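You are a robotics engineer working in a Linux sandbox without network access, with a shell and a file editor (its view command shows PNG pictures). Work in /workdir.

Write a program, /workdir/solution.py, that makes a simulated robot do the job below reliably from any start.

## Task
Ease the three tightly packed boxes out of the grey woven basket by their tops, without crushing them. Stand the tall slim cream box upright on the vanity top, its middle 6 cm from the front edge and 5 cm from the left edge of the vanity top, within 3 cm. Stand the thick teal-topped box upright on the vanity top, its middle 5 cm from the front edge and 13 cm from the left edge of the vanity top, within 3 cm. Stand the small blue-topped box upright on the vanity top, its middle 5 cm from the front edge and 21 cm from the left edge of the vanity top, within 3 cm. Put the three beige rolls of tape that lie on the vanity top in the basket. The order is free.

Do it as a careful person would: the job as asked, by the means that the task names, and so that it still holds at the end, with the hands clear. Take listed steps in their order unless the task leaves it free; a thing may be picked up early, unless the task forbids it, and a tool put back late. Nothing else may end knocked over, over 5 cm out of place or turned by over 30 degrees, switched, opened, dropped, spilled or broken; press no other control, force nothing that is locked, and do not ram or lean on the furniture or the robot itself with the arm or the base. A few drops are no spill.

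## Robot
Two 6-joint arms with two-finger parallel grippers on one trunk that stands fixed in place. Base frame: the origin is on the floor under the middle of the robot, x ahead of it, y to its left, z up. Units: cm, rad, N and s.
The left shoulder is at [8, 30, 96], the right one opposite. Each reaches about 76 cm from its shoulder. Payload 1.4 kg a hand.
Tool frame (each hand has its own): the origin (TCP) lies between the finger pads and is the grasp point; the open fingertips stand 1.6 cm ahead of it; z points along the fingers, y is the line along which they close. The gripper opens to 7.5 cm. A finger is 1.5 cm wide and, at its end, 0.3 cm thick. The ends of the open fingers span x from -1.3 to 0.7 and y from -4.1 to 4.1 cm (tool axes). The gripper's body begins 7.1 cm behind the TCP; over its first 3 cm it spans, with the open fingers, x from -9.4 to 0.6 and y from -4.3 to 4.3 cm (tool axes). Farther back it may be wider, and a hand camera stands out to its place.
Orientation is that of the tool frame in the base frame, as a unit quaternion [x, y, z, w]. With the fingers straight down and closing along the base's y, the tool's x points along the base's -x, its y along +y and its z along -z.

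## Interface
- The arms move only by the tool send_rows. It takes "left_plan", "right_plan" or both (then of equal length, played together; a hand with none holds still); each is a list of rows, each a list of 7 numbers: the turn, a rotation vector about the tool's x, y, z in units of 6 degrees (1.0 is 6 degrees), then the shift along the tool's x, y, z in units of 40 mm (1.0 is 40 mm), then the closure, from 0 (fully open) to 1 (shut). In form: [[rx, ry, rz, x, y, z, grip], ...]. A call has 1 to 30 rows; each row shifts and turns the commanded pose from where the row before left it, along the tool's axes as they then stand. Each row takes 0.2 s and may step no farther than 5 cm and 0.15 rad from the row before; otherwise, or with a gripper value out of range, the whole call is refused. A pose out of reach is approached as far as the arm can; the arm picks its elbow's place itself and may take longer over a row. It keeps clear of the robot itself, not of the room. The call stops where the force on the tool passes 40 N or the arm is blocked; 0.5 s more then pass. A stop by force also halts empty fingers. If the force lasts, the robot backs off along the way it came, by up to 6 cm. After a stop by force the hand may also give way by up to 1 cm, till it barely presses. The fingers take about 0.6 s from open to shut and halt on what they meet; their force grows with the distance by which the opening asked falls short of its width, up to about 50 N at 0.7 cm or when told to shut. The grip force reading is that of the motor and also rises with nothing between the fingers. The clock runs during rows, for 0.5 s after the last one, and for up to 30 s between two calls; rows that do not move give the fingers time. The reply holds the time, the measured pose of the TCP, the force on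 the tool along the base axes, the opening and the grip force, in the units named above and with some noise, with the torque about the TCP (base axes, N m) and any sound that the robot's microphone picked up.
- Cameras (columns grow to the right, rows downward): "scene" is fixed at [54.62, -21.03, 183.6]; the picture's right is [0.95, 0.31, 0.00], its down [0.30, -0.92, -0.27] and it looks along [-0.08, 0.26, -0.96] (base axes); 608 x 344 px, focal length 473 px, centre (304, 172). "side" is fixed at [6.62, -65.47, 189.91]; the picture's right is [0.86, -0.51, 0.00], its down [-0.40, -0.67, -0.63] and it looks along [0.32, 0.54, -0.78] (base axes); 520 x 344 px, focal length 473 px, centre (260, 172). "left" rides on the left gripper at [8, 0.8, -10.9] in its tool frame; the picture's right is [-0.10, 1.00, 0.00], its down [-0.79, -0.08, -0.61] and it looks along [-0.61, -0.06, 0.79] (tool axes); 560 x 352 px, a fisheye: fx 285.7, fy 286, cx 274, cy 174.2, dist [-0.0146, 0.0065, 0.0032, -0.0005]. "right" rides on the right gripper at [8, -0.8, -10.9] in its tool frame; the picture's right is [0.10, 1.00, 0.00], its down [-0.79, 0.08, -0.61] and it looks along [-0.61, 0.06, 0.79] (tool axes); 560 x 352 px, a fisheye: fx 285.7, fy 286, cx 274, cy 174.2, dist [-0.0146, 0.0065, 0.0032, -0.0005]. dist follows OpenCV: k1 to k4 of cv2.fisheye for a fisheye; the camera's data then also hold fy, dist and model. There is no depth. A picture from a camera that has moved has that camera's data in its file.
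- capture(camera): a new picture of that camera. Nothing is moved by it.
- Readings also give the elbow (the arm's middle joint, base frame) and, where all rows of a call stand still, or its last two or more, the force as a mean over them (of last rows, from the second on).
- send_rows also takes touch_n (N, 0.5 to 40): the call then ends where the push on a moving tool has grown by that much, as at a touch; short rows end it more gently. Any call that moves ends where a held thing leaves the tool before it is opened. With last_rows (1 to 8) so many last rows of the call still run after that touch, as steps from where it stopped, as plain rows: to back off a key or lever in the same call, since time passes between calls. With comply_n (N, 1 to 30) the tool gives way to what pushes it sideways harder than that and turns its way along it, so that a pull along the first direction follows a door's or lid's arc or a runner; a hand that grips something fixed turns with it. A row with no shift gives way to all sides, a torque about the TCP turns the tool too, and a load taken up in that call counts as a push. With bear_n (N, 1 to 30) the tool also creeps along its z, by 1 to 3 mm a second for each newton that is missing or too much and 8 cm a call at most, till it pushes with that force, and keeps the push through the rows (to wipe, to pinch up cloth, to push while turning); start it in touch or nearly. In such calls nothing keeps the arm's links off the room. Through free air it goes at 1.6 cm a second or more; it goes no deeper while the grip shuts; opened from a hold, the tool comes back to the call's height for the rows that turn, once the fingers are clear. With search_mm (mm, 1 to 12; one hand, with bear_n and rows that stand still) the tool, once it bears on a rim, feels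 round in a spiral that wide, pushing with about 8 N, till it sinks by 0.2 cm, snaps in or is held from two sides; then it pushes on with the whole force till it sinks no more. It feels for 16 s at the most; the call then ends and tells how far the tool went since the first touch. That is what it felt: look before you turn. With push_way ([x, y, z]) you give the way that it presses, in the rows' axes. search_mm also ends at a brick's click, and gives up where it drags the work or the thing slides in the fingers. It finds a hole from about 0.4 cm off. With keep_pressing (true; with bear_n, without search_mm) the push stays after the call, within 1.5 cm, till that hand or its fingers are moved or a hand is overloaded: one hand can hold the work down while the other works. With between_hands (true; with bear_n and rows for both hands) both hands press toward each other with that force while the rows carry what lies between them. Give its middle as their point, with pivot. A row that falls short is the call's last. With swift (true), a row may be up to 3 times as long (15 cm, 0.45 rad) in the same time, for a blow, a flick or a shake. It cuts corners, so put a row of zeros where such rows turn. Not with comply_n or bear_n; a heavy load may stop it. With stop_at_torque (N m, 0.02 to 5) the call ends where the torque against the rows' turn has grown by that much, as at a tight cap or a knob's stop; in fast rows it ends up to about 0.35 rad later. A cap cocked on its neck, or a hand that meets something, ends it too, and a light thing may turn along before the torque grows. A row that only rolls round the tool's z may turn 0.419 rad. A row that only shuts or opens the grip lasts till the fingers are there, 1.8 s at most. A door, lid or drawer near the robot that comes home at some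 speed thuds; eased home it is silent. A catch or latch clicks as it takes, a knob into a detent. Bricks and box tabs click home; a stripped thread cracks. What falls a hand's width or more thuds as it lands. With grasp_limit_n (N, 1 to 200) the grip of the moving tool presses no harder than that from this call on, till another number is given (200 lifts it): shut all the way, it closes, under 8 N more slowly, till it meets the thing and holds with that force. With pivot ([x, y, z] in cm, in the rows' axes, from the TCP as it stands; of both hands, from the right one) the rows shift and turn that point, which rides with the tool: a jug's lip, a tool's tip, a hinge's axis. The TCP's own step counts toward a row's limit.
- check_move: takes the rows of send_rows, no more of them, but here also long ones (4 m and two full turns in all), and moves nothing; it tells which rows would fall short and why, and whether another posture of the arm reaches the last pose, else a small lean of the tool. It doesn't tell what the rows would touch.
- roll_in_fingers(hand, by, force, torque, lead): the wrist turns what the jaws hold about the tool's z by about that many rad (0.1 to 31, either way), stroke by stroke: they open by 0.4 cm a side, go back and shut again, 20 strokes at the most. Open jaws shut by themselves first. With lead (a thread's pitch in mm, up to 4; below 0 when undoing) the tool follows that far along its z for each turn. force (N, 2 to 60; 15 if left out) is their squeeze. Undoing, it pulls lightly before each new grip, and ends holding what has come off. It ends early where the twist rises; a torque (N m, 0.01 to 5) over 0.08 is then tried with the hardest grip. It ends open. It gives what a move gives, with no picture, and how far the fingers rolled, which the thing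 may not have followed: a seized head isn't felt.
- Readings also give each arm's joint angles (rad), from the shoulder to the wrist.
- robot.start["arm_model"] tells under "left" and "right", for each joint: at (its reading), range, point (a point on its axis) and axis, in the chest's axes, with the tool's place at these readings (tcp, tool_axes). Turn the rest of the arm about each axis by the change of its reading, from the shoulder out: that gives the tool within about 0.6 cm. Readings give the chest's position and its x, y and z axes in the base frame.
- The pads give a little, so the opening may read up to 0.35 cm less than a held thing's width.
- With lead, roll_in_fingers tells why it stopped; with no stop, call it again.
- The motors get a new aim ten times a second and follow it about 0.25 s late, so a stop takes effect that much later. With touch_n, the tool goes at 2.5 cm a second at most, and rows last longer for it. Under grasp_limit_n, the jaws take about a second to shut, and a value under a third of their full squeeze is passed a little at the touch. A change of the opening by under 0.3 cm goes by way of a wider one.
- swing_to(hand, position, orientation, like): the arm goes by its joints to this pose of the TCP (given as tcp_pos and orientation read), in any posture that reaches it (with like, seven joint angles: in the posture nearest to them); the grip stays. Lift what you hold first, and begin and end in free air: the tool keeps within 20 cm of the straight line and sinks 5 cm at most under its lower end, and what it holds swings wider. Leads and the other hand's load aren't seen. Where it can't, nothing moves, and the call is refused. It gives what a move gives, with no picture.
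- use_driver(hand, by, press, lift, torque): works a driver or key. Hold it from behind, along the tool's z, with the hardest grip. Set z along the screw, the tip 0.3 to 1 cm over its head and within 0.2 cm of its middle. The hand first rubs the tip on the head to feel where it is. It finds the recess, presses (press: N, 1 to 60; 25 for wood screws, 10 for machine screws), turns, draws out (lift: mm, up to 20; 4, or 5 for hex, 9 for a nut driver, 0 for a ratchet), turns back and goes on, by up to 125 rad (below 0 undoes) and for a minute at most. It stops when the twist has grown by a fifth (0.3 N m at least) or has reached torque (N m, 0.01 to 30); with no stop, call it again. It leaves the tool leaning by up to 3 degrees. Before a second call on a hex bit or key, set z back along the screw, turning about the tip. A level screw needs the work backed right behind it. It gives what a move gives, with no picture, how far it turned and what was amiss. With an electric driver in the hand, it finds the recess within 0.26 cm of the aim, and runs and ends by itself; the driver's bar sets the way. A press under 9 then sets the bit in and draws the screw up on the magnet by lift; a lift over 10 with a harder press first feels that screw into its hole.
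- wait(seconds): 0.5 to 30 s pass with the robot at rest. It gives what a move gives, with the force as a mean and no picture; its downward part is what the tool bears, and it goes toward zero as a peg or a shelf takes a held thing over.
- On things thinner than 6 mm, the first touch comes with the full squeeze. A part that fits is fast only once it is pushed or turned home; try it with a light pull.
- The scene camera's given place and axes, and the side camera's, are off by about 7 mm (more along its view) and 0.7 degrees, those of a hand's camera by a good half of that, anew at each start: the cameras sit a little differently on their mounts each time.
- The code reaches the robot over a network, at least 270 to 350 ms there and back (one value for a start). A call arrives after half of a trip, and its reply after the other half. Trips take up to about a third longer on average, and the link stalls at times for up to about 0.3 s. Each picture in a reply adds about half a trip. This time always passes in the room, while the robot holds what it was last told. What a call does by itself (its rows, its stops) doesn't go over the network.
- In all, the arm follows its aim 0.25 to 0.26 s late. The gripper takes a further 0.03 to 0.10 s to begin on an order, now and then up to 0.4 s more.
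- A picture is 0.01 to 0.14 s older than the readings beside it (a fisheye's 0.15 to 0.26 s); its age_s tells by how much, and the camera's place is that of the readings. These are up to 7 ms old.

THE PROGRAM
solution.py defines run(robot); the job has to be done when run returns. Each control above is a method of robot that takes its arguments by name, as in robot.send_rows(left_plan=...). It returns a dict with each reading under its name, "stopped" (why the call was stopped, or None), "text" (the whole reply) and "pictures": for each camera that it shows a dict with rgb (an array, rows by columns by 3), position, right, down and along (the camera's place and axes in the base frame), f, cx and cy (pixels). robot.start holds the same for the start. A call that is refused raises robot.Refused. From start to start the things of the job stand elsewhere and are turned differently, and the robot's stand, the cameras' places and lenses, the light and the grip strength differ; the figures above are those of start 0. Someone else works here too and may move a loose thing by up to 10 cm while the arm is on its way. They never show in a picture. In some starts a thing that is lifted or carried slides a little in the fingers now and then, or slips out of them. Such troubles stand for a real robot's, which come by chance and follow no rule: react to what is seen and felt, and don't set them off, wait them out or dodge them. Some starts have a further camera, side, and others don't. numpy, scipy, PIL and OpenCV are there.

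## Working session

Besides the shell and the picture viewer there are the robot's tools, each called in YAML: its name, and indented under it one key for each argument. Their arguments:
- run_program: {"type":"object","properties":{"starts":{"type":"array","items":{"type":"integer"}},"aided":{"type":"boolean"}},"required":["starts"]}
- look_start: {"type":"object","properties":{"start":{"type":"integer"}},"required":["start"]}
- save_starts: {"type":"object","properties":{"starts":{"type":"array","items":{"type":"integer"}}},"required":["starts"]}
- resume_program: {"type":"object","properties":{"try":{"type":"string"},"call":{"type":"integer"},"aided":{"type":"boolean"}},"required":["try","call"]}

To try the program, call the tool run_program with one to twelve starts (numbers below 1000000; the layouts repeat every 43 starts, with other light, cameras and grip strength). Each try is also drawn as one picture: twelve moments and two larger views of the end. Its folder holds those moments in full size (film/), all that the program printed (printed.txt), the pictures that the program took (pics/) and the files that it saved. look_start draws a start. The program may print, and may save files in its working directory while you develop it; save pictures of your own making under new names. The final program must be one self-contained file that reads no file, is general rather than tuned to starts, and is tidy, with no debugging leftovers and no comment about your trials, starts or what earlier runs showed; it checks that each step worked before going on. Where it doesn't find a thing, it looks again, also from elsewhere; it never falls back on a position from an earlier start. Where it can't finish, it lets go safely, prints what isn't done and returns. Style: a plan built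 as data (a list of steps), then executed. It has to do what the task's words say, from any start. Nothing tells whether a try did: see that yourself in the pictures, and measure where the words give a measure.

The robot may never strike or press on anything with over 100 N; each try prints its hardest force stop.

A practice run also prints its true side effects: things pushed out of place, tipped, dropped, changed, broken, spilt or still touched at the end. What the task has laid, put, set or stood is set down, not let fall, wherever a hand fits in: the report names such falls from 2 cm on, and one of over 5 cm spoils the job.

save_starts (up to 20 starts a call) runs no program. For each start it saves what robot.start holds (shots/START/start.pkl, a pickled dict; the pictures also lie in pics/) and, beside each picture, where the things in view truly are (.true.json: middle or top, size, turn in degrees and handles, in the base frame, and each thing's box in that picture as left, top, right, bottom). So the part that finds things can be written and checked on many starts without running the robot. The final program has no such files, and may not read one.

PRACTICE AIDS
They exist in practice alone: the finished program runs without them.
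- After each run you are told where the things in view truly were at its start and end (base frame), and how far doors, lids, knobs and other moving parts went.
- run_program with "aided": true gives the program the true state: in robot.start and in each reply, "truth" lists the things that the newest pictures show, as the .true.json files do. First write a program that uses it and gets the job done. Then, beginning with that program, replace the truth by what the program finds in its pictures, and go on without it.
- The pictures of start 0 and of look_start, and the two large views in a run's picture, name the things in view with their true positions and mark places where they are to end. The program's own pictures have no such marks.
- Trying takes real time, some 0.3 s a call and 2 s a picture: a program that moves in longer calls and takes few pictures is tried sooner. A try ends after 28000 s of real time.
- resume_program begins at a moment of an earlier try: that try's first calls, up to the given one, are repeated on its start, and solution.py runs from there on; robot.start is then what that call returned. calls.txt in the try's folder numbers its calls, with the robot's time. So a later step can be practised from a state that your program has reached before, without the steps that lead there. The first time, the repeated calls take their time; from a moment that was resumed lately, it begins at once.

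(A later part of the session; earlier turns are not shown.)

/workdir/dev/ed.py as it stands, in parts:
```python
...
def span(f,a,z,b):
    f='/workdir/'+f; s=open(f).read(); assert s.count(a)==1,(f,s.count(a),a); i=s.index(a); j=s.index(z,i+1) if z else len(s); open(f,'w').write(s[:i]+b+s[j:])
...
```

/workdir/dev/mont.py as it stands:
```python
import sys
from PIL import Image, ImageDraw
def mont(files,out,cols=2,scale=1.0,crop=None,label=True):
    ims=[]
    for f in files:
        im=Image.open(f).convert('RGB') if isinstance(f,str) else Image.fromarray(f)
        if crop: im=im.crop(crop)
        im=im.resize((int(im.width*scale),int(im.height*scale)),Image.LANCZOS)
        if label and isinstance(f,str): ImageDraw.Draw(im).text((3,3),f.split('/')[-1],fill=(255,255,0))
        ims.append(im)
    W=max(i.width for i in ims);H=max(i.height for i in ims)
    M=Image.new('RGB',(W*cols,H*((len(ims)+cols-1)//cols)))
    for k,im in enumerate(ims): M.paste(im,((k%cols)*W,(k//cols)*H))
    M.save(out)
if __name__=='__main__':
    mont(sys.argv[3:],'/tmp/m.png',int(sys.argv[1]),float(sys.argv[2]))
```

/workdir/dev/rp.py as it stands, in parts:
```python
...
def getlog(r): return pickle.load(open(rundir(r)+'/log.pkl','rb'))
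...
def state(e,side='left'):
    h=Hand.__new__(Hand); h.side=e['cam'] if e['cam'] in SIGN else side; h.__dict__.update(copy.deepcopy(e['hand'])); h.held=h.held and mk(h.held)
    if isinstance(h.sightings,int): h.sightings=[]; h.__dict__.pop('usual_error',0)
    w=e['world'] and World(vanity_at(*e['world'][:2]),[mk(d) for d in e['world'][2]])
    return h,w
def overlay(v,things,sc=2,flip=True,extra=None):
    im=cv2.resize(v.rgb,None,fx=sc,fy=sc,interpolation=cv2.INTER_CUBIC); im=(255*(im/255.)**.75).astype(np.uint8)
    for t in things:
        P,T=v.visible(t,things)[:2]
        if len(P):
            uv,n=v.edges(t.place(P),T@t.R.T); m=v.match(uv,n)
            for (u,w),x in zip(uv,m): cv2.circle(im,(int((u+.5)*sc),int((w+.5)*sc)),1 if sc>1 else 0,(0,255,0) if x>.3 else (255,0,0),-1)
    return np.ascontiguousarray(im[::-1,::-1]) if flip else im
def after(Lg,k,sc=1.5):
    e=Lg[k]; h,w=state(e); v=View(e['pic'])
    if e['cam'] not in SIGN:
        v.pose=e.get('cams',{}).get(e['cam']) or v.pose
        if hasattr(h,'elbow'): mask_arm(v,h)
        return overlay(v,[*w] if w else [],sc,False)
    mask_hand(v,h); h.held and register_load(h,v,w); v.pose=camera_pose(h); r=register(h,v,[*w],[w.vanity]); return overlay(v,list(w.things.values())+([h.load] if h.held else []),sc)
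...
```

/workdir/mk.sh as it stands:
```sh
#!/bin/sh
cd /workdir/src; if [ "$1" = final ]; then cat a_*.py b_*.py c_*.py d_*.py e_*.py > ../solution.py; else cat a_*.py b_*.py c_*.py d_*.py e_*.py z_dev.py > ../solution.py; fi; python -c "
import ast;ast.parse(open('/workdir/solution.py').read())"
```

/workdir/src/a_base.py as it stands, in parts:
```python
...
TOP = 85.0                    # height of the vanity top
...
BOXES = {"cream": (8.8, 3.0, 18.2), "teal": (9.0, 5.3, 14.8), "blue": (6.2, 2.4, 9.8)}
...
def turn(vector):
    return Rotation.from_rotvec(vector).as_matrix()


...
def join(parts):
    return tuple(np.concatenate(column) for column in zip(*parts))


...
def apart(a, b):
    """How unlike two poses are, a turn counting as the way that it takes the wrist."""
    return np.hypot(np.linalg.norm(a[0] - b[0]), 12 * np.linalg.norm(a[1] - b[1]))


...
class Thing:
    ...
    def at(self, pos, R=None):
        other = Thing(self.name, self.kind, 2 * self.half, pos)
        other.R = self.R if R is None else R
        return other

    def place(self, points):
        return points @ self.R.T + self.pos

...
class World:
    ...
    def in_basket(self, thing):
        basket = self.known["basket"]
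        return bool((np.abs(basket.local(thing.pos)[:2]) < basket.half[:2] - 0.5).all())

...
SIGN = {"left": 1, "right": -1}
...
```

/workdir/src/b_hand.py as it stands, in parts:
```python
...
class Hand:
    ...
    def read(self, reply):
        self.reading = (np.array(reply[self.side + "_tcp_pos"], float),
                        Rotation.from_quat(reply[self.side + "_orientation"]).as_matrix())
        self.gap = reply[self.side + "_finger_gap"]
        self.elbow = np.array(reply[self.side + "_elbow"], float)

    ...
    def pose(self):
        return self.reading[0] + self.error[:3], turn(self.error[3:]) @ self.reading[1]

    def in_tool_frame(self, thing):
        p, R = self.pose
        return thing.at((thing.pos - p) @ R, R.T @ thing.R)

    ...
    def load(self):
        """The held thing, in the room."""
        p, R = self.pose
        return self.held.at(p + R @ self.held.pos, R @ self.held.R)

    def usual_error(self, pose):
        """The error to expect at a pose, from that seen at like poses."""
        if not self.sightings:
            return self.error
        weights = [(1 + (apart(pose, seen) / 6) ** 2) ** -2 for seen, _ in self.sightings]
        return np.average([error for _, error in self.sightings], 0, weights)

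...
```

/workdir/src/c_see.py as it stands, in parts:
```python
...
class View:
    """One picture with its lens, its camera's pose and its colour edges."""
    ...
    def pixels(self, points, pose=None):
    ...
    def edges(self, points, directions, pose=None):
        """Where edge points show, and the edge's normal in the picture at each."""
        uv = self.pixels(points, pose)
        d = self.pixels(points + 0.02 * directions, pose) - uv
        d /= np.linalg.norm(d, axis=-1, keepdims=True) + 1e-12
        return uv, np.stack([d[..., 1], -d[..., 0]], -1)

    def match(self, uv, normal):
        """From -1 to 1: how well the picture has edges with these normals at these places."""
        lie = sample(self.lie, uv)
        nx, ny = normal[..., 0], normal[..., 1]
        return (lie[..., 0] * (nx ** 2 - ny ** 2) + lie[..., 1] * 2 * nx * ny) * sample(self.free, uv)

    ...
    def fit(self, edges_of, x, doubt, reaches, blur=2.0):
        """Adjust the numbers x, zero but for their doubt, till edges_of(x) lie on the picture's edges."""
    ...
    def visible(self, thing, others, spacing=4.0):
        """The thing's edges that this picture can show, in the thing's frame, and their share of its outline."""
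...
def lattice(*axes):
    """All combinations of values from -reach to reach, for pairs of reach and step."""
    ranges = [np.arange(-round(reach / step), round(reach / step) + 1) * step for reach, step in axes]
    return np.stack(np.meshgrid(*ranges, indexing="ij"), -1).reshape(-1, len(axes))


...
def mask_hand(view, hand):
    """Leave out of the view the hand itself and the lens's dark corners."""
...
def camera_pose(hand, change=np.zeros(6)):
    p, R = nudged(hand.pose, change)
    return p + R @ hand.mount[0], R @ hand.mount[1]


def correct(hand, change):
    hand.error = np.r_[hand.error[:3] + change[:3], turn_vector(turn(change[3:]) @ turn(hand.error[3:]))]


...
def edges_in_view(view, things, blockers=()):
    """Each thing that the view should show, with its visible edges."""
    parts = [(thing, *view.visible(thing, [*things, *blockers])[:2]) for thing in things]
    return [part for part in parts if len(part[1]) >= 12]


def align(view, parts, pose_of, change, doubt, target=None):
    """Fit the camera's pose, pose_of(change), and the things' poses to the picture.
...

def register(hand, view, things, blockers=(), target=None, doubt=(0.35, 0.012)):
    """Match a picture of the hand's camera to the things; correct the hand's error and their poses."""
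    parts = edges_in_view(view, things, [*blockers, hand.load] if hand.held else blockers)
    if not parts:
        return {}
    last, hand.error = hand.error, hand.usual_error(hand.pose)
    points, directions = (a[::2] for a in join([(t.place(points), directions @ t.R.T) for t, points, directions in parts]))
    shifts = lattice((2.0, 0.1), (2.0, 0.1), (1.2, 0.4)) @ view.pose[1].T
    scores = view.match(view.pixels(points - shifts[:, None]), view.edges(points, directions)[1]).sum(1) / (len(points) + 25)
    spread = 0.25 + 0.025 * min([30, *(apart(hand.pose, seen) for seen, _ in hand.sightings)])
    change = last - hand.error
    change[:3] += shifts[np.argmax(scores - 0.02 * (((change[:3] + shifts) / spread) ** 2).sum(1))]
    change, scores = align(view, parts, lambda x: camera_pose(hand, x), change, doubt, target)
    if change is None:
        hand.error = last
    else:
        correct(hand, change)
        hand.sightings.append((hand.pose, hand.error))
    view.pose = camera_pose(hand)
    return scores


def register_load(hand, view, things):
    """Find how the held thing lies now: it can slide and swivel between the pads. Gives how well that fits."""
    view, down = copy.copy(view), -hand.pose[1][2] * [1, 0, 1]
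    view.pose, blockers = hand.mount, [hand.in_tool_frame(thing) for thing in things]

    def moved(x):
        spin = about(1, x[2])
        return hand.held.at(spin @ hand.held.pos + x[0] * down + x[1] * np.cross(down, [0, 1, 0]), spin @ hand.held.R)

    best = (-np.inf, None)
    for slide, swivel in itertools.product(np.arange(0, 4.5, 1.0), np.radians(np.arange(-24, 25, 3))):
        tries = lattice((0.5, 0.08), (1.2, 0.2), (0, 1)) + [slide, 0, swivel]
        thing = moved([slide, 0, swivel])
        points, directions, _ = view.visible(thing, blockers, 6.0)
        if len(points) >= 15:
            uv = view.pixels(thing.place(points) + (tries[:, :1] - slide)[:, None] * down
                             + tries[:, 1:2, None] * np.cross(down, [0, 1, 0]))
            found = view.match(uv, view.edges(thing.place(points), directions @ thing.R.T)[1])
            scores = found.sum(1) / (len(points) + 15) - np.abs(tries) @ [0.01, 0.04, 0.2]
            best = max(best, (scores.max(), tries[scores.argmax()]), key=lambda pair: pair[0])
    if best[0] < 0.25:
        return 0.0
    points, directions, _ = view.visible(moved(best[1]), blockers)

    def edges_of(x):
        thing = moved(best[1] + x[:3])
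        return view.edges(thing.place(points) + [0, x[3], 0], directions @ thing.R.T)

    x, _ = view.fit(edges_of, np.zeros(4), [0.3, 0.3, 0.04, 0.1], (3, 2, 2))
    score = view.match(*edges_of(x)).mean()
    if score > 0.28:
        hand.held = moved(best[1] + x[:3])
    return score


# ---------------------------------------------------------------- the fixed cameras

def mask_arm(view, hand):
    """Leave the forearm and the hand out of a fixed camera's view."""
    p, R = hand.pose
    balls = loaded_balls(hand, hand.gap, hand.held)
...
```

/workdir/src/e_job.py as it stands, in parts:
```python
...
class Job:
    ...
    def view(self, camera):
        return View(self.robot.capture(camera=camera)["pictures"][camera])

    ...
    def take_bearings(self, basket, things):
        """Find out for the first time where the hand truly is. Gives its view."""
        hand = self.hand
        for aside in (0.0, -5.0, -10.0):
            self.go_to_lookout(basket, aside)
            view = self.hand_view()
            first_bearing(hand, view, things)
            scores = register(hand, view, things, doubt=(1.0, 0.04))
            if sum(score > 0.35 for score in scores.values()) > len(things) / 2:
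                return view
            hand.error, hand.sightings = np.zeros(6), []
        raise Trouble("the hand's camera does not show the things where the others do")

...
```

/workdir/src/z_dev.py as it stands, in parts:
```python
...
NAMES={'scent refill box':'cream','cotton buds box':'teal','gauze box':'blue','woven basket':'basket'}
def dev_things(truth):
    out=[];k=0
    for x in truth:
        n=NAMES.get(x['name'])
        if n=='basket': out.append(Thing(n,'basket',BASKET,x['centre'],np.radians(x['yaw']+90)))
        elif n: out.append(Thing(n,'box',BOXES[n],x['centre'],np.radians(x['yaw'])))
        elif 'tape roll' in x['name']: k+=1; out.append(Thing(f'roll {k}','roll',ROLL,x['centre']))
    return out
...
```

```bash
cd /workdir && cat > /tmp/t33.py <<'E'
import sys; sys.path.insert(0,'/workdir/dev')
from rp import *
Lg=getlog('030_start168'); a=[after(Lg,k,1.2) for k in (6,14)]
Lg=getlog('030_start157'); ks=[k for k,e in enumerate(Lg) if e['cam']=='left' and 60<e['t']<73]; print(ks); a+=[after(Lg,k,1.2) for k in ks[-2:]]
Lg=getlog('030_start171'); a+=[after(Lg,k,1.2) for k in (66,67)]
mont(a,'/tmp/m.png',2)
E
python /tmp/t33.py; awk '/take cream/,/== stand_box teal/' runs/030_start157/log.txt | cut -c1-170 | head -40
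```

```text
[17, 18, 19]
  take cream gap 2.94
      ~cream [67.0, 2.9, 99.2] 0.0 2
    load 0.54 depth 2.5 tilt 8 off[-0.6 0.1 0.1] 0.3s
  look#11 t41 at [67.1 2.4 107.0] err [-0.8 -0.5 1.8] [-2.2 -2.4 -1.7]  tl:0.48
      ~cream [67.2, 3.1, 103.8] 1.0 2
    load 0.45 depth 2.5 tilt 8 off[-0.8 -0.1 -0.0] 0.3s
  look#12 t44 at [67.2 2.3 111.6] err [-0.8 -0.5 1.8] [-2.2 -2.4 -1.7] 
      ~cream [67.2, 3.1, 107.0] 1.0 1
    load 0.49 depth 2.8 tilt 8 off[-0.5 -0.1 0.3] 0.2s
  look#13 t47 at [67.2 2.3 114.9] err [-0.8 -0.5 1.8] [-2.2 -2.4 -1.7] 
      ~cream [56.7, 1.9, 107.6] 1.0 1
    load 0.49 depth 2.8 tilt 9 off[-0.6 0.1 0.3] 0.3s
  look#14 t51 at [56.6 1.4 115.5] err [-0.8 -0.6 1.9] [-2.3 -2.4 -1.8] 
      ~cream [57.1, 15.8, 97.2] 14.0 8
    load 0.48 depth 2.2 tilt 0 off[-0.3 -0.3 -0.0] 0.3s
  look#15 t58 at [56.2 14.8 104.5] err [-0.9 -0.4 1.8] [-1.7 -2.3 -1.5]  tl:0.53 be:0.41
  look#16 fixed  tl:0.63 be:0.59 bt:0.40 r1:0.75 r2:0.72 r3:0.70
      ~cream [57.4, 15.5, 95.2] 14.0 8
    load 0.46 depth 2.1 tilt -0 off[-0.5 0.1 -0.2] 0.3s
  look#17 t61 at [56.3 14.7 102.5] err [-1.0 -0.2 1.8] [-1.4 -2.6 -1.7]  tl:0.57 be:0.33 bt:0.24
      ~cream [57.6, 15.4, 94.6] 14.0 8
    load 0.48 depth 2.3 tilt -2 off[-0.4 0.1 -0.0] 0.2s
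  look#18 t67 at [56.5 14.6 102.0] err [-1.0 -0.2 1.8] [-1.1 -2.8 -1.7]  tl:0.60 be:0.43 bt:0.31
      ~cream [59.0, 15.4, 94.1] 9.0 0
  look#19 t72 at [52.8 13.7 106.1] err [-1.0 -0.2 1.8] [-1.1 -2.8 -1.7]  tl:0.00 cm:0.00[-1.7 0.1]
   TROUBLE in stand_box the cream is not where it should be
== recover t72
== overview t74
    GONE cream #21 2
    seek cream 0.45 [59.5 14.7 94.1] 9
  look#21 fixed  tl:0.68 be:0.58 bt:0.39 r1:0.75 r2:0.72 r3:0.69 cm:0.60
  look#21 fixed  tl:0.41 be:0.49 bt:0.33 r1:0.54 r3:0.60 cm:0.27
  look#22 t83 at [42.0 0.2 106.8] err [-0.1 -1.8 0.9] [-3.2 -2.4 -2.3]  tl:0.59 be:0.61 bt:0.42 r1:0.58 r2:0.57 r3:0.55 cm:0.53
  look#24 fixed  tl:0.70 be:0.59 bt:0.40 r1:0.75 r2:0.72 r3:0.71 cm:0.57
  look#24 fixed  tl:0.40 be:0.48 bt:0.37 r1:0.62 cm:0.29
== stand_box teal t83
```

View /tmp/m.png

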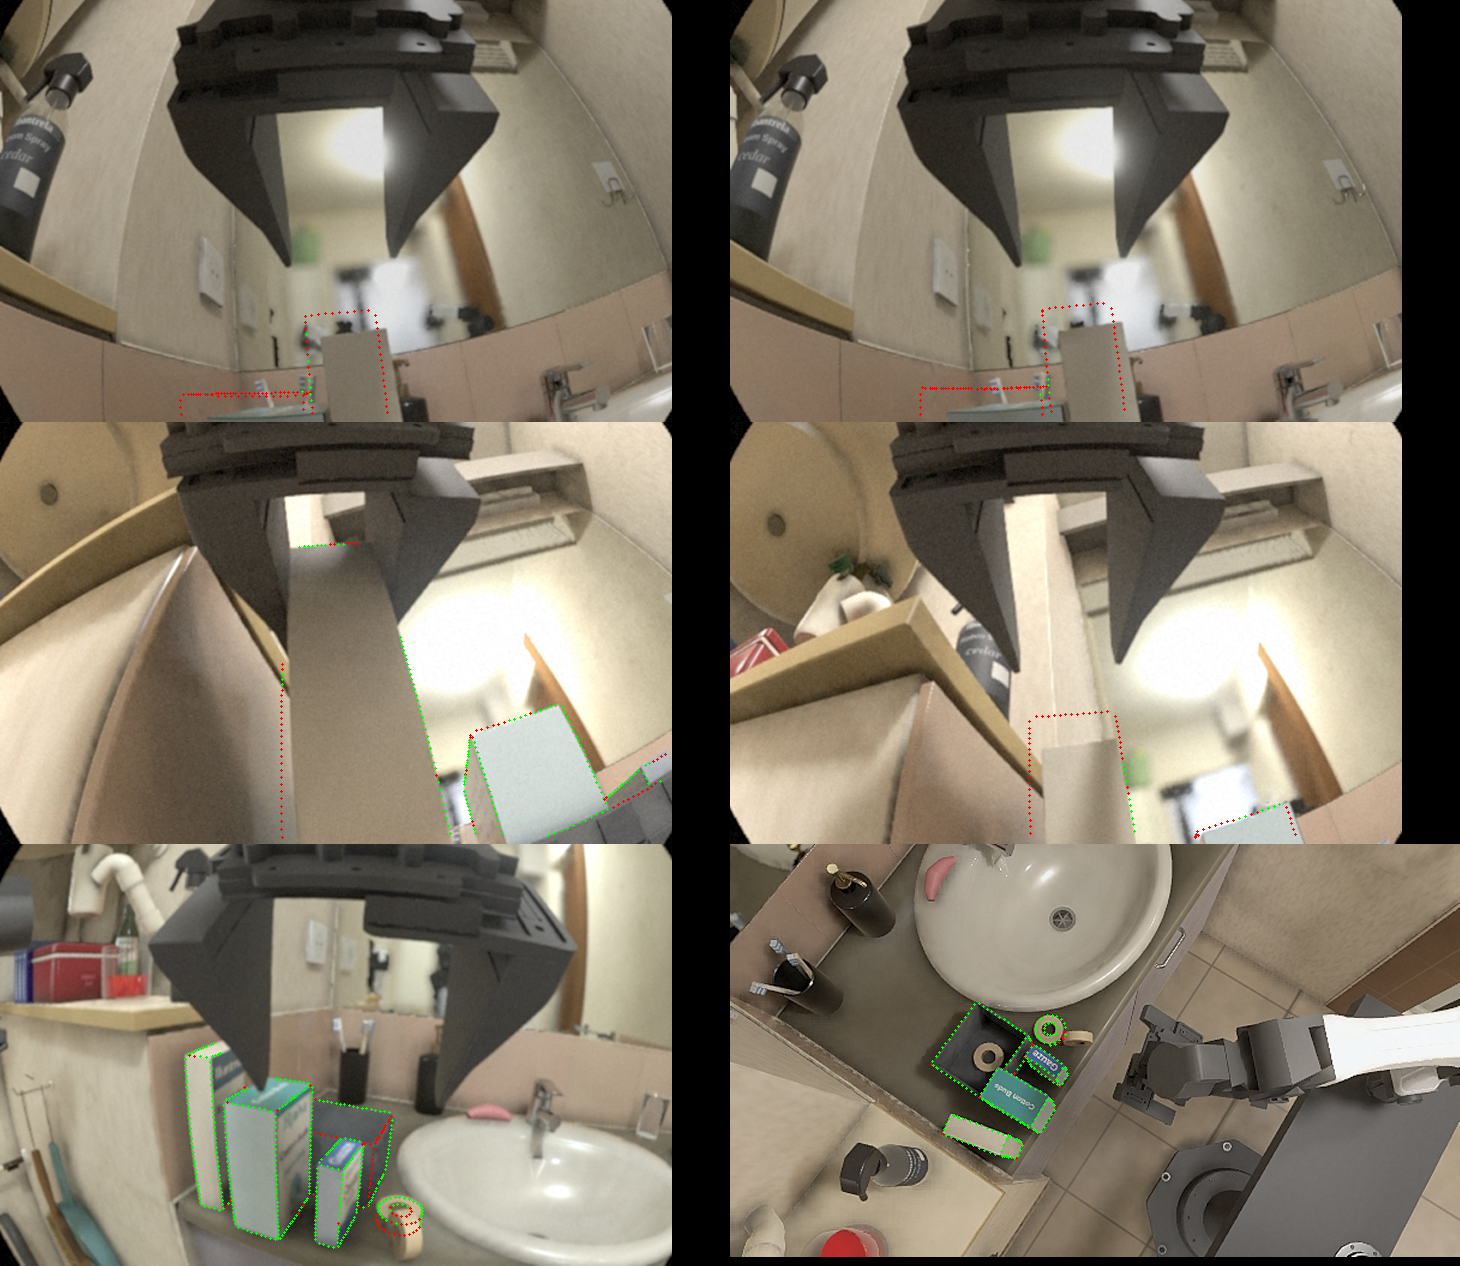

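```bash
cd /workdir && grep -n "cm:0.00\|take cream" -A1 runs/030_start168/log.txt | cut -c1-150 | grep look | head; awk '/== stand_box cream/{n++} n==5' runs/030_start168/log.txt | grep -v fixed | cut -c1-170 | head -12; cat > /tmp/t34.py <<'E'
import sys; sys.path.insert(0,'/workdir/dev')
from rp import *
Lg=getlog('030_start168')
for k in (6,14):
    e=Lg[k]; h,w=state(e); v=View(e['pic']); mask_hand(v,h); v.pose=camera_pose(h)
    parts=edges_in_view(v,[*w],[w.vanity]); print([(t.name,len(p)) for t,p,d in parts],v.grain)
    points, directions = (a[::2] for a in join([(t.place(p), d @ t.R.T) for t, p, d in parts]))
    shifts = lattice((2.0, 0.1), (2.0, 0.1), (2.4, 0.4)) @ v.pose[1].T
    sc = v.match(v.pixels(points - shifts[:, None]), v.edges(points, directions)[1]).sum(1) / (len(points) + 25)
    for i in np.argsort(-sc)[:4]: print(shifts[i],shifts[i]@v.pose[1],sc[i].round(2))
    print([apart(h.pose,s) for s,_ in h.sightings])
    i=sc.argmax(); ch,s=align(v,parts,lambda x:camera_pose(h,x),np.r_[shifts[i],0,0,0],(0.35,0.012),'cream'); print(ch,s)
E
python /tmp/t34.py
```

```text
19:  look#6 t24 at [60.3 10.5 106.5] err [-1.5 -1.1 1.3] [-1.0 -4.1 -3.6]  tl:0.00 cm:0.00
34:  look#14 t44 at [60.1 10.8 106.2] err [-1.4 -1.1 1.2] [-1.1 -4.1 -3.6]  tl:0.00 cm:0.00
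49:  look#22 t64 at [59.8 10.6 106.4] err [-1.4 -1.1 1.2] [-1.1 -4.0 -3.6]  tl:0.00 cm:0.00
64:  look#30 t84 at [60.2 10.6 106.5] err [-1.4 -1.1 1.2] [-1.1 -4.0 -3.6]  tl:0.00 cm:0.00
== stand_box cream t94
== use left t94
  plan_box ((81, 0.5, 3.0), 42) 1.0s
  look#38 t104 at [60.0 11.2 107.3] err [-1.5 -0.7 2.1] [-0.7 -4.4 -3.6]  tl:0.28 cm:0.25
  look#39 t108 at [62.7 10.6 103.4] err [-2.2 -0.7 2.1] [0.3 -4.1 -3.2]  tl:0.57 cm:0.66
  look#40 t111 at [63.2 10.7 103.4] err [-2.4 -0.7 2.1] [1.0 -4.0 -3.0]  tl:0.68 cm:0.69
  look#41 t116 at [65.4 10.8 101.2] err [-2.4 -0.6 2.0] [1.5 -4.4 -3.2]  tl:0.69 cm:0.71 be:0.61 bt:0.51
  look#42 t122 at [65.6 10.7 101.4] err [-2.4 -0.6 2.0] [1.6 -4.4 -3.2]  tl:0.68 cm:0.75 be:0.62 bt:0.57
  take cream gap 2.92
      ~cream [66.9, 11.4, 99.4] 1.0 1
    load 0.60 depth 3.4 tilt 1 off[-0.2 0.1 -0.1] 0.2s
  look#43 t129 at [65.4 10.9 106.2] err [-2.2 -0.6 2.1] [1.3 -5.4 -3.2]  tl:0.75
[('teal', 56), ('cream', 41)] 0.003989160060882568
[-2.3   0.86  0.98] [ 0.9  1.9 -1.6] 0.23
[-1.85  0.75  0.99] [ 0.8  1.7 -1.2] 0.22
[-1.36  0.75  0.92] [ 0.8  1.4 -0.8] 0.22
[-2.3   0.76  0.97] [ 0.8  1.9 -1.6] 0.21
[np.float64(22.73304078606431)]
None {'teal': 0.0, 'cream': 0.0}
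[('teal', 51), ('cream', 44)] 0.003980475012212992
[-1.46  0.72  1.1 ] [ 0.8  1.6 -0.8] 0.26
[-1.9   0.83  1.09] [ 0.9  1.8 -1.2] 0.25
[-1.41  0.73  1.01] [ 0.8  1.5 -0.8] 0.24
[-1.9   0.73  1.08] [ 0.8  1.8 -1.2] 0.24
[np.float64(22.540084418247773), np.float64(23.134798342851518)]
None {'teal': 0.0, 'cream': 0.0}
```

```bash
cd /workdir && cat > /tmp/t35.py <<'E'
import sys; sys.path.insert(0,'/workdir/dev')
from rp import *
# first looks of each approach, with the error found at the grasp as reference
cases=[]
for d in sorted(glob.glob('/workdir/runs/02[3589]_*')+glob.glob('/workdir/runs/03*')):
    if not os.path.exists(d+'/log.pkl'): continue
    Lg=pickle.load(open(d+'/log.pkl','rb'))
    hs=[(k,e) for k,e in enumerate(Lg) if e['cam'] in SIGN and e['world'] and 'side' in e['hand'] and 'elbow' in e['hand']]
    for i,(k,e) in enumerate(hs[:-3]):
        h,w=state(e)
        if h.held or not h.sightings or apart(h.pose,h.sightings[-1][0])<10 or h.pose[0][0]<w.front-8: continue
        nxt=[x for _,x in hs[i+1:] if x['hand']['held']]
        if not nxt or nxt[0]['cam']!=e['cam']: continue
        name=nxt[0]['hand']['held']['name']
        if name not in w.things or np.linalg.norm(w[name].pos-h.pose[0])>19: continue
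        h2,_=state(nxt[0]); ref=h2.sightings[-1]
        if np.linalg.norm(ref[0][0]-h.pose[0])>9.5: continue
        cases.append((os.path.basename(d),k,e,name,ref[1]))
pickle.dump(cases,open('/tmp/first.pkl','wb')); print(len(cases))
E
python /tmp/t35.py; cat > /tmp/t36.py <<'E'
import sys; sys.path.insert(0,'/workdir/dev')
from rp import *
import time
cases=pickle.load(open('/tmp/first.pkl','rb')); res=[]; t0=time.time()
for d,k,e,name,ref in cases:
    h,w=state(e); v=View(e['pic']); mask_hand(v,h); v.pose=camera_pose(h); e0=h.error-ref
    r=register(h,v,[*w],[w.vanity],name); er=h.error-ref
    res.append((name.split()[0],r.get(name,-1),np.linalg.norm(e0[:3]),np.linalg.norm(er[:3]),np.degrees(np.linalg.norm(e0[3:])),np.degrees(np.linalg.norm(er[3:]))))
    if r.get(name,-1)<.35 or res[-1][3]>1: print(d,k,name,np.round(res[-1][1:],2),er[:3])
for n in ('cream','teal','blue','roll'):
    a=np.array([r[1:] for r in res if r[0]==n]); print(n,len(a),'mean',a.mean(0),'score p5',np.percentile(a[:,0],5).round(2),'p95',np.percentile(a[:,1:],95,axis=0))
print((time.time()-t0)/len(cases))
E
python /tmp/t36.py
```

```text
150
025_start101 36 blue [0.33 0.41 0.44 0.72 0.5 ] [-0.17 -0.25  0.33]
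025_start104 6 cream [0.24 1.6  0.63 0.84 1.34] [-0.57 -0.09  0.24]
030_start141 36 blue [0.33 0.36 0.26 0.32 0.63] [0.08 0.13 0.2 ]
030_start157 6 cream [0.   1.74 1.74 1.78 1.78] [ 0.85 -1.02 -1.11]
030_start157 7 cream [0.34 1.74 0.09 1.78 1.06] [ 0.04  0.   -0.08]
030_start157 27 teal [0.35 0.38 0.27 2.94 2.15] [ 0.16 -0.04  0.22]
030_start168 6 cream [0.   1.24 1.24 2.58 2.58] [ 0.9 -0.5 -0.7]
030_start168 14 cream [0.   1.29 1.29 2.68 2.68] [ 0.92 -0.53 -0.74]
030_start168 22 cream [0.   1.32 1.32 2.71 2.71] [ 0.94 -0.54 -0.75]
030_start168 30 cream [0.   1.34 1.34 2.72 2.72] [ 0.95 -0.55 -0.76]
030_start168 38 cream [0.25 1.35 0.85 2.74 2.3 ] [ 0.83 -0.1   0.14]
cream 32 mean [0.41 0.98 0.54 1.57 1.29] score p5 0.0 p95 [1.75 1.33 2.71 2.69]
teal 24 mean [0.67 0.26 0.23 0.82 0.55] score p5 0.58 p95 [0.65 0.46 1.6  0.83]
blue 27 mean [0.49 0.28 0.26 0.43 0.38] score p5 0.34 p95 [0.45 0.51 0.84 0.69]
roll 67 mean [0.6  0.43 0.21 0.85 0.34] score p5 0.49 p95 [1.02 0.47 1.88 0.76]
0.3926193189620972
```

```bash
cd /workdir && python - <<'E'
import sys; sys.path.insert(0,'/workdir/dev'); from ed import *
span(C,'def register(hand, view, things','def register_load(','''def rough_change(hand, view, parts, usual, spread):
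    """The shift of the hand, and its turn about the line of sight, that best lay the things' edges on the picture."""
    points, directions = (a[::2] for a in join([(t.place(points), directions @ t.R.T) for t, points, directions in parts]))
    shifts = lattice((2.0, 0.1), (2.0, 0.1), (1.2, 0.4)) @ view.pose[1].T
    best = (-np.inf, None)
    for spin in (0.0, -0.04, 0.04) if spread > 0.5 else (0.0,):
        change = usual + np.r_[0, 0, 0, spin * view.pose[1][:, 2]]
        pose = camera_pose(hand, change)
        found = view.match(view.pixels(points - shifts[:, None], pose), view.edges(points, directions, pose)[1])
        scores = found.sum(1) / (len(points) + 25) - 0.02 * (((usual[:3] + shifts) / spread) ** 2).sum(1) - 0.4 * abs(spin)
        best = max(best, (scores.max(), change + np.r_[shifts[scores.argmax()], 0, 0, 0]), key=lambda pair: pair[0])
    return best[1]


def register(hand, view, things, blockers=(), target=None):
    """Match a picture of the hand's camera to the things; correct the hand's error and their poses."""
    blockers = [*blockers, hand.load] if hand.held else blockers
    parts = edges_in_view(view, things, blockers)
    if not parts:
        return {}
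    last, hand.error = hand.error, hand.usual_error(hand.pose)
    spread = 0.3 + 0.03 * min([30, *(apart(hand.pose, seen) for seen, _ in hand.sightings)])
    change = rough_change(hand, view, parts, last - hand.error, spread)
    view.pose = camera_pose(hand, change)
    parts = edges_in_view(view, things, blockers) or parts
    change, scores = align(view, parts, lambda x: camera_pose(hand, x), change, (spread, spread / 30), target)
    if change is None:
        hand.error = last
    else:
        correct(hand, change)
        hand.sightings.append((hand.pose, hand.error))
    view.pose = camera_pose(hand)
    return scores


''')
sub(E,"register(hand, view, things, doubt=(1.0, 0.04))","register(hand, view, things)")
E
./mk.sh; python /tmp/t36.py
```

```text
028_start104 35 blue [0.35 0.15 0.12 0.48 0.48] [-0.01 -0.04  0.11]
029_start125 66 roll 2 [0.04 0.93 0.08 1.85 0.09] [ 0.06 -0.03  0.05]
030_start157 6 cream [0.   1.74 1.74 1.78 1.78] [ 0.85 -1.02 -1.11]
cream 32 mean [0.52 0.98 0.33 1.57 0.78] score p5 0.38 p95 [1.75 0.54 2.71 2.02]
teal 24 mean [0.68 0.26 0.23 0.82 0.58] score p5 0.57 p95 [0.65 0.48 1.6  1.11]
blue 27 mean [0.48 0.28 0.27 0.43 0.41] score p5 0.35 p95 [0.45 0.49 0.84 0.71]
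roll 67 mean [0.59 0.43 0.21 0.85 0.37] score p5 0.47 p95 [1.02 0.48 1.88 0.92]
0.6208121299743652
```

```bash
cd /workdir && cat > /tmp/t37.py <<'E'
import sys; sys.path.insert(0,'/workdir/dev')
from rp import *
import re
src=open('/workdir/bak/src4/c_see.py').read(); a=src.index('def register(hand'); b=src.index('def register_load(')
exec(src[a:b].replace('def register(','def old_register('),S.__dict__)
cases=[]
for d in sorted(glob.glob('/workdir/runs/02[89]_*')+glob.glob('/workdir/runs/030*')):
    Lg=pickle.load(open(d+'/log.pkl','rb'))
    sh=np.array([float(x) for x in re.search(r'survey shift \[(.*?)\]',open(d+'/log.txt').read()).group(1).split()])
    for k,e in enumerate(Lg):
        if e['cam'] in SIGN and e['hand']['held'] and e['truth']: cases.append((os.path.basename(d),k,e,sh))
pickle.dump(cases,open('/tmp/held.pkl','wb')); print(len(cases))
res=[]
for d,k,e,sh in cases[::2]:
    out=[]
    h,w=state(e); v=View(e['pic']); mask_hand(v,h); v.pose=camera_pose(h); register_load(h,v,w)
    tr=[x for x in dev_things(e['truth']) if x.kind==h.held.kind and (x.kind=='roll' or x.name==h.held.name)]
    if not tr: continue
    for f in (S.old_register,register):
        h2=copy.deepcopy(h); w2=copy.deepcopy(w); v.pose=camera_pose(h2); f(h2,v,[*w2],[w2.vanity])
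        out.append(min((h2.load.pos-x.pos-sh for x in tr),key=np.linalg.norm))
    n=[np.linalg.norm(o) for o in out]; res.append((h.held.name.split()[0],*n))
    if abs(n[0]-n[1])>.35 and max(n)<4: print(d,k,h.held.name,*out)
for nm in ('cream','teal','blue','roll'):
    a=np.array([r[1:] for r in res if r[0]==nm and r[1]<4]); print(nm,len(a),a.mean(0),np.percentile(a,95,axis=0))
E
timeout 570 python /tmp/t37.py
```

```text
491
cream 75 [0.42 0.42] [0.81 0.82]
teal 70 [0.26 0.27] [0.55 0.56]
blue 74 [0.32 0.32] [0.6  0.58]
roll 27 [0.36 0.35] [0.7  0.63]
```

```bash
cd /workdir && cat > /tmp/t38.py <<'E'
import sys; sys.path.insert(0,'/workdir/dev')
from rp import *
cases=pickle.load(open('/tmp/held.pkl','rb')); last={}; first={}
for d,k,e,sh in cases:
    n=e['hand']['held']['name']
    if n in BOXES:
        h,w=state(e)
        if h.load.foot<TOP+3 and not w.in_basket(h.load) and 2>h.load.foot-TOP>.35: last[d,n]=(k,e,sh)
        if w.in_basket(h.load): first.setdefault((d,n),(k,e,sh))
for n in BOXES:
    out=[]
    for (d,m),(k,e,sh) in last.items():
        if m!=n: continue
        r=[]
        for k,e,sh in (first[d,m],last[d,m]):
            h,w=state(e); v=View(e['pic']); mask_hand(v,h); v.pose=camera_pose(h); register_load(h,v,w); register(h,v,[*w],[w.vanity])
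            t=[x for x in e['truth'] if NAMES.get(x['name'])==n]
            if t: r.append(f"{np.degrees(np.arcsin(h.load.R[0,2])):.0f},{np.degrees(np.arcsin(h.load.R[1,2])):.0f}/{t[0]['tilt']}")
        out.append(d[-3:]+' '+' '.join(r))
    print(n,' | '.join(out))
E
timeout 570 python /tmp/t38.py
```

```text
cream 101 1,-0/2 1,-0/4 | 104 1,-0/2 1,-0/1 | 108 4,-0/1 -2,-1/5 | 110 1,0/2 -2,1/4 | 121 1,-1/1 0,-0/1 | t97 -0,-0/1 0,-0/1 | 125 -1,-0/1 0,-0/1 | 130 -1,-1/1 1,0/1 | 135 -1,-1/1 0,-0/2 | 140 0,-0/1 -1,-1/1 | 141 4,-1/1 -0,-0/1 | 146 -1,-0/0 1,0/2 | 147 1,-1/2 0,-0/0 | 153 2,-0/2 -1,-0/2 | 157 8,-1/2 -2,0/8 | 159 1,-1/1 1,1/1 | 164 1,-0/1 2,0/2 | 168 0,-0/1 -1,-1/2 | 170 4,-1/0 -4,0/3 | 171 1,-1/1 0,-0/0
teal 101 -1,-1/3 0,0/2 | 104 2,-1/2 1,-0/2 | 108 1,-1/2 0,-0/1 | 110 4,-2/2 -0,0/2 | 121 2,-1/2 1,-0/1 | t97 1,-1/2 0,-0/2 | 125 -1,-1/2 1,-0/3 | 130 2,-1/2 -0,-0/1 | 135 2,-0/2 0,0/1 | 140 1,-1/2 0,-0/2 | 141 2,-1/3 -0,0/1 | 146 2,-0/2 1,0/1 | 147 1,-1/1 -0,-0/1 | 153 1,-2/3 -1,-0/1 | 157 2,-0/2 -1,-0/1 | 159 2,-0/2 -0,0/1 | 164 2,-1/2 0,0/0 | 168 1,-0/2 1,-0/3 | 170 3,-1/3 0,-0/5 | 171 2,-1/2 0,0/2
blue 101 0,-0/1 2,-0/0 | 104 1,-0/0 0,-0/1 | 108 10,-0/1 -5,1/9 | 110 2,-0/0 -3,1/5 | 121 1,-0/0 -2,-0/4 | t97 1,-0/0 -0,-0/2 | 125 1,-0/1 1,0/0 | 130 1,-0/1 1,-0/2 | 135 -0,-0/1 -0,-0/1 | 140 0,-0/1 3,-0/0 | 141 1,-1/1 0,-0/1 | 146 3,-0/1 2,-0/0 | 147 4,-0/0 0,-0/3 | 153 2,-1/0 -1,1/3 | 157 7,0/0 -1,0/5 | 159 6,-0/1 1,1/6 | 164 0,-0/1 0,-0/1 | 168 1,-0/3 -2,1/8 | 170 0,-0/1 2,-0/3 | 171 3,-0/1 -0,-0/2
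```

```bash
cd /workdir && cat > /tmp/t39.py <<'E'
import sys; sys.path.insert(0,'/workdir/dev')
from rp import *
cases=pickle.load(open('/tmp/held.pkl','rb')); ims=[]
for run,n in (('028_start108','blue'),('030_start157','cream'),('030_start157','blue'),('030_start159','blue')):
    d,k,e,sh=[c for c in cases if c[0]==run and c[2]['hand']['held']['name']==n][0]
    h,w=state(e); v=View(e['pic']); mask_hand(v,h); v.pose=camera_pose(h); print(h.mount[0],h.held.pos)
    ims.append(overlay(v,[h.load],2)[200:,330:830])
    register_load(h,v,w); ims.append(overlay(v,[h.load],2)[200:,330:830])
mont(ims,'/tmp/m.png',4)
E
python /tmp/t39.py
```

```text
[  8.51   0.47 -10.84] [4.48 0.   2.5 ]
[  8.02   0.49 -10.41] [7.92 0.   0.98]
[  8.02   0.49 -10.41] [4.63 0.   0.54]
[  7.8    0.67 -10.68] [4.35 0.   1.73]
```

View /tmp/m.png

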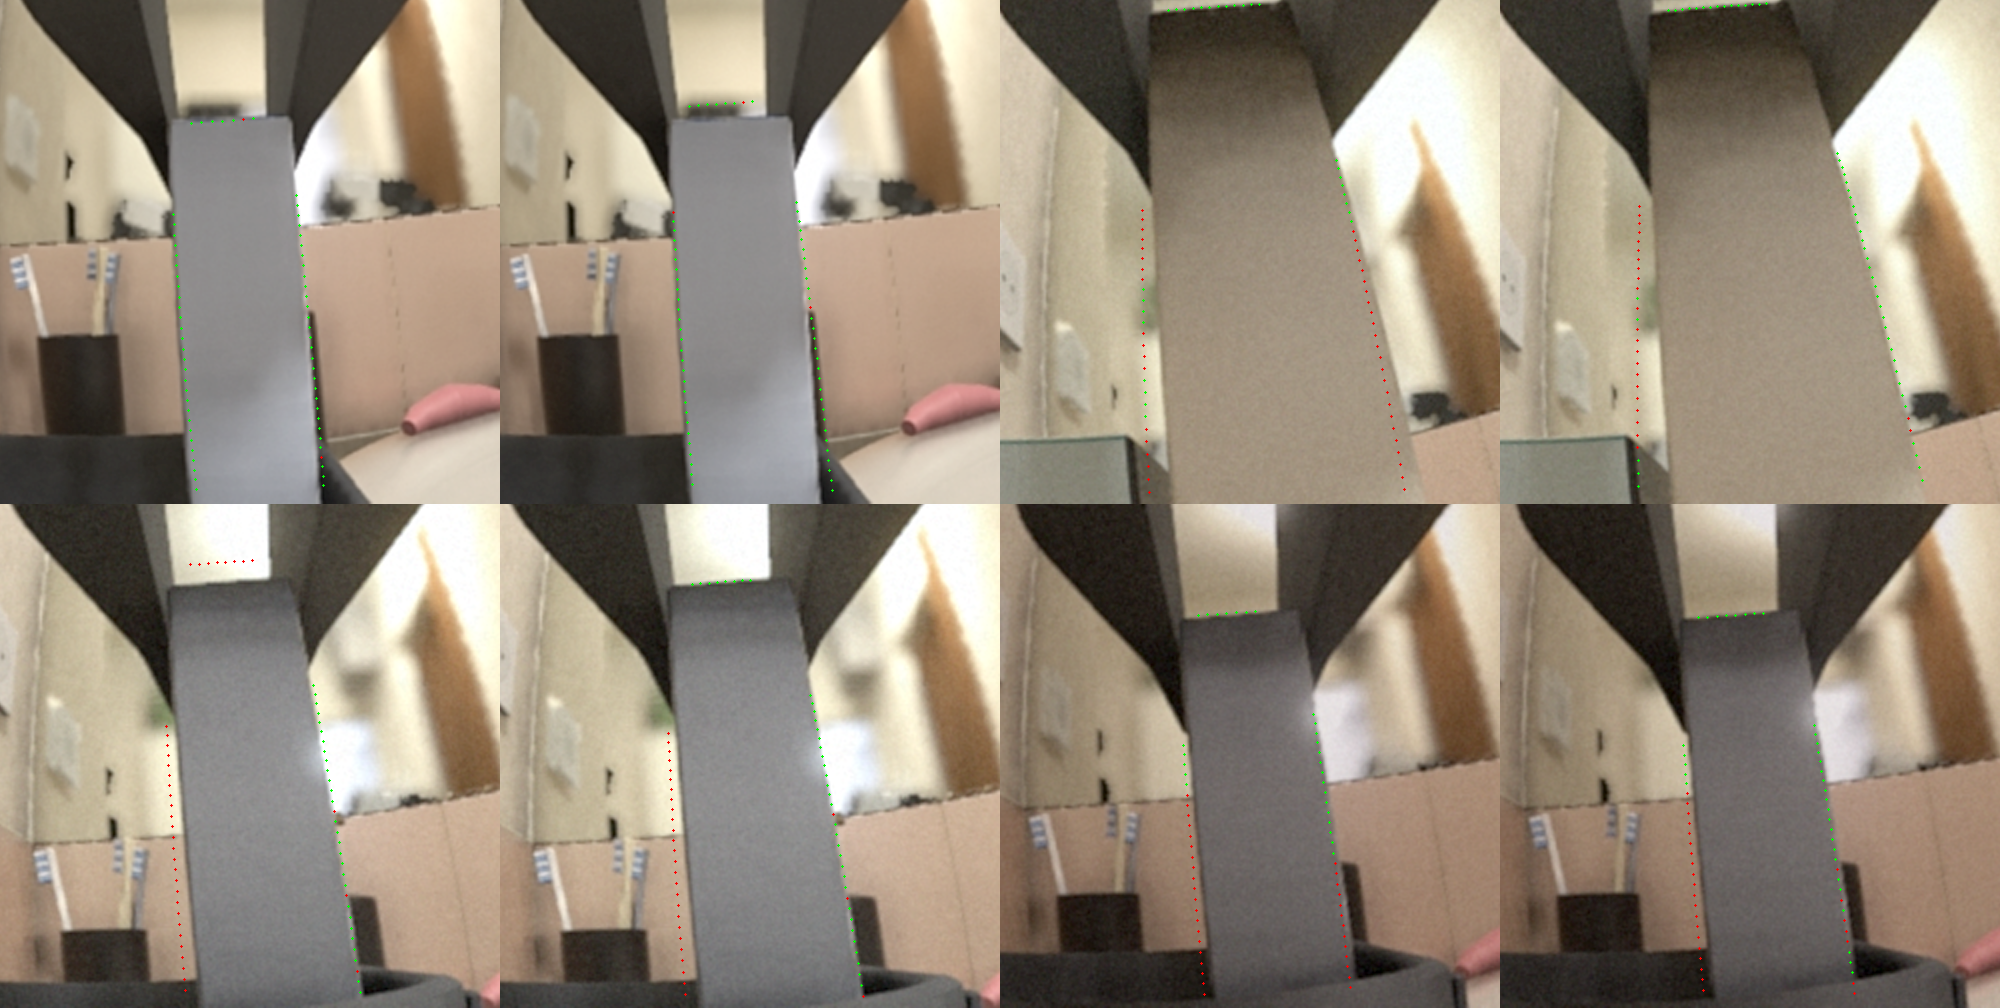

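```bash
cd /workdir && python - <<'E'
import sys; sys.path.insert(0,'/workdir/dev'); from ed import *
span(C,'def register_load(','# ---------------------------------------------------------------- the fixed cameras','''def register_load(hand, view, things):
    """Find how the held thing lies now: it can slide and swivel between the pads, and lean a little. Gives the fit."""
    view, down = copy.copy(view), -hand.pose[1][2] * [1, 0, 1]
    view.pose, blockers = hand.mount, [hand.in_tool_frame(thing) for thing in things]
    axes = np.array([down, np.cross(down, [0, 1, 0]), [0, 1, 0]])

    def moved(x):
        """The thing shifted down, ahead and aside, leant and swivelled."""
        spin = turn(x[3:] @ axes[1:])
        return hand.held.at(spin @ hand.held.pos + x[:3] @ axes, spin @ hand.held.R)

    def search(guesses, shifts):
        best = (-np.inf, guesses[0])
        for x in guesses:
            thing, tries = moved(x), x + np.pad(shifts, ((0, 0), (0, 2)))
            points, directions, _ = view.visible(thing, blockers, 6.0)
            if len(points) >= 15:
                normal = view.edges(thing.place(points), directions @ thing.R.T)[1]
                found = view.match(view.pixels(thing.place(points) + (shifts @ axes)[:, None]), normal)
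                scores = found.sum(1) / (len(points) + 15) - np.abs(tries) @ [0.01, 0.08, 0.1, 0.5, 0.8]
                best = max(best, (scores.max(), tries[scores.argmax()]), key=lambda pair: pair[0])
        return best

    _, rough = search(lattice(*[(0, 1)] * 3, (0.05, 0.01), (0, 1)), lattice((0, 1), (0.4, 0.2), (0.25, 0.05)))
    slides = rough * [0, 0, 1, 1, 0] + [2, 0, 0, 0, 0] + lattice((2, 1), *[(0, 1)] * 3, (0.4, 0.05))
    score, rough = search(slides, lattice((0.5, 0.08), (1.2, 0.2), (0, 1)))
    if score < 0.25:
        return 0.0
    points, directions, _ = view.visible(moved(rough), blockers)

    def edges_of(x):
        thing = moved(rough + x)
        return view.edges(thing.place(points), directions @ thing.R.T)

    x, _ = view.fit(edges_of, np.zeros(5), [0.3, 0.2, 0.1, 0.015, 0.01], (3, 2, 2))
    score = view.match(*edges_of(x)).mean()
    if score > 0.28:
        hand.held = moved(rough + x)
    return score


''')
E
./mk.sh; cat > /tmp/t40.py <<'E'
import sys; sys.path.insert(0,'/workdir/dev')
from rp import *
src=open('/workdir/bak/src4/c_see.py').read(); a=src.index('def register_load('); b=src.index('# ---------------------------------------------------------------- the fixed')
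exec(src[a:b].replace('def register_load(','def old_load('),S.__dict__)
cases=pickle.load(open('/tmp/held.pkl','rb')); res=[]; prev=None; held={}
part=int(sys.argv[1]); runs=sorted({c[0] for c in cases})[part::2]
for d,k,e,sh in cases:
    if d not in runs: continue
    h,w=state(e); v=View(e['pic']); mask_hand(v,h)
    if prev is None or prev[0]!=d or prev[2]!=h.held.name or k-prev[1]>4: held={0:h.held,1:h.held}
    prev=(d,k,h.held.name)
    tr=[x for x in e['truth'] if (NAMES.get(x['name'])==h.held.name or 'tape roll' in x['name'] and h.held.kind=='roll')]
    out=[]
    for i,f in enumerate((S.old_load,register_load)):
        h.held=held[i]; s=f(h,v,w); held[i]=h.held
        if tr:
            t=min(tr,key=lambda x:np.linalg.norm(h.load.pos-x['centre']))
            out+=[np.linalg.norm(h.load.pos-t['centre']-sh),abs(np.degrees(np.arccos(abs(h.load.R[2,2])))-t['tilt']),s]
    if out and out[0]<4:
        res.append((h.held.name.split()[0],*out))
        if out[3]>1.0 or (out[4]>5 and h.held.kind=='box'): print(d,k,h.held.name,np.round(out,2))
pickle.dump(res,open(f'/tmp/r40_{part}.pkl','wb'))
E
cat > /tmp/s40.py <<'E'
import pickle,numpy as np
res=pickle.load(open('/tmp/r40_0.pkl','rb'))+pickle.load(open('/tmp/r40_1.pkl','rb'))
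for nm in ('cream','teal','blue','roll'):
    a=np.array([r[1:] for r in res if r[0]==nm]); print(nm,len(a),a.mean(0).round(2),np.percentile(a,95,axis=0).round(2),(a[:,[2,5]]<.28).mean(0).round(2))
E
export OMP_NUM_THREADS=1; timeout 560 python /tmp/t40.py 0 & timeout 560 python /tmp/t40.py 1; wait; python /tmp/s40.py
```

```text
028_start108 64 roll 1 [0.98 0.56 0.6  1.01 0.08 0.59]
029_start125 43 teal [0.21 0.26 0.92 1.01 0.42 0.75]
029_start125 48 teal [0.25 0.04 0.86 1.15 0.07 0.82]
029_start125 70 roll 2 [ 0.44 13.53  0.65  1.04  1.92  0.52]
030_start135 9 cream [2.1  0.28 0.81 2.31 0.41 0.81]
030_start146 10 cream [3.42 0.51 0.45 3.37 0.53 0.46]
030_start168 85 roll 1 [1.12 1.3  0.57 1.12 1.51 0.56]
cream 142 [0.46 1.38 0.68 0.39 0.74 0.74] [0.82 3.8  0.81 0.68 2.15 0.84] [0. 0.]
teal 146 [0.28 0.81 0.83 0.28 0.36 0.85] [0.55 1.93 0.92 0.58 0.88 0.92] [0. 0.]
blue 143 [0.33 2.21 0.78 0.32 0.42 0.82] [0.67 6.55 0.87 0.58 1.   0.88] [0.01 0.01]
roll 60 [0.61 1.27 0.63 0.49 0.7  0.6 ] [1.19 5.29 0.8  0.9  1.74 0.79] [0.03 0.05]
```

```bash
cd /workdir && cat > /tmp/t41.py <<'E'
import sys; sys.path.insert(0,'/workdir/dev')
from rp import *
cases=pickle.load(open('/tmp/held.pkl','rb')); ims=[]
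for run,kk in (('030_start135',9),('029_start125',43),('029_start125',48),('030_start146',10)):
    d,k,e,sh=[c for c in cases if c[0]==run and c[1]==kk][0]
    h,w=state(e); v=View(e['pic']); mask_hand(v,h); v.pose=camera_pose(h)
    t=[x for x in e['truth'] if NAMES.get(x['name'])==h.held.name][0]
    b=h.load.pos-t['centre']-sh
    s=register_load(h,v,w); print(run,k,b,h.load.pos-t['centre']-sh,s,e['pic'].get('age_s')); ims.append(overlay(v,[h.load],2)[50:,280:880])
mont(ims,'/tmp/m.png',4)
E
python /tmp/t41.py; awk '/take cream/,/== stand_box teal/' runs/030_start135/log.txt | grep -v look | cut -c1-120 | head -12
```

```text
030_start135 9 [0.16 0.12 1.82] [-0.02  0.05  2.31] 0.8134756826669007 0.235
029_start125 43 [ 0.09 -0.18 -0.08] [ 0.09 -0.19 -0.08] 0.9245919558578064 0.212
029_start125 48 [ 0.16  0.02 -0.19] [ 0.16  0.   -0.2 ] 0.8556431362668071 0.2
030_start146 10 [-0.48 -0.32  5.58] [-0.41 -0.29  3.33] 0.463039173508414 0.224
  take cream gap 2.96
      ~cream [71.8, 7.6, 97.5] 0.0 1
    load 0.81 depth 3.3 tilt -0 off[0.0 0.1 2.1] 0.2s
      ~cream [71.9, 7.6, 102.5] 0.0 1
    load 0.76 depth 3.0 tilt -2 off[0.1 0.1 1.6] 0.3s
      ~cream [71.9, 7.6, 105.8] 0.0 1
    load 0.76 depth 2.5 tilt -3 off[0.0 -0.1 1.0] 0.3s
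      ~cream [61.0, 6.8, 105.7] 0.0 1
    load 0.80 depth 1.6 tilt -2 off[0.2 0.1 0.1] 0.2s
      ~cream [61.4, 20.2, 96.9] 13.0 2
    load 0.61 depth 1.4 tilt 0 off[0.3 0.3 -0.1] 0.3s
      ~cream [61.5, 20.3, 94.9] 14.0 2
```

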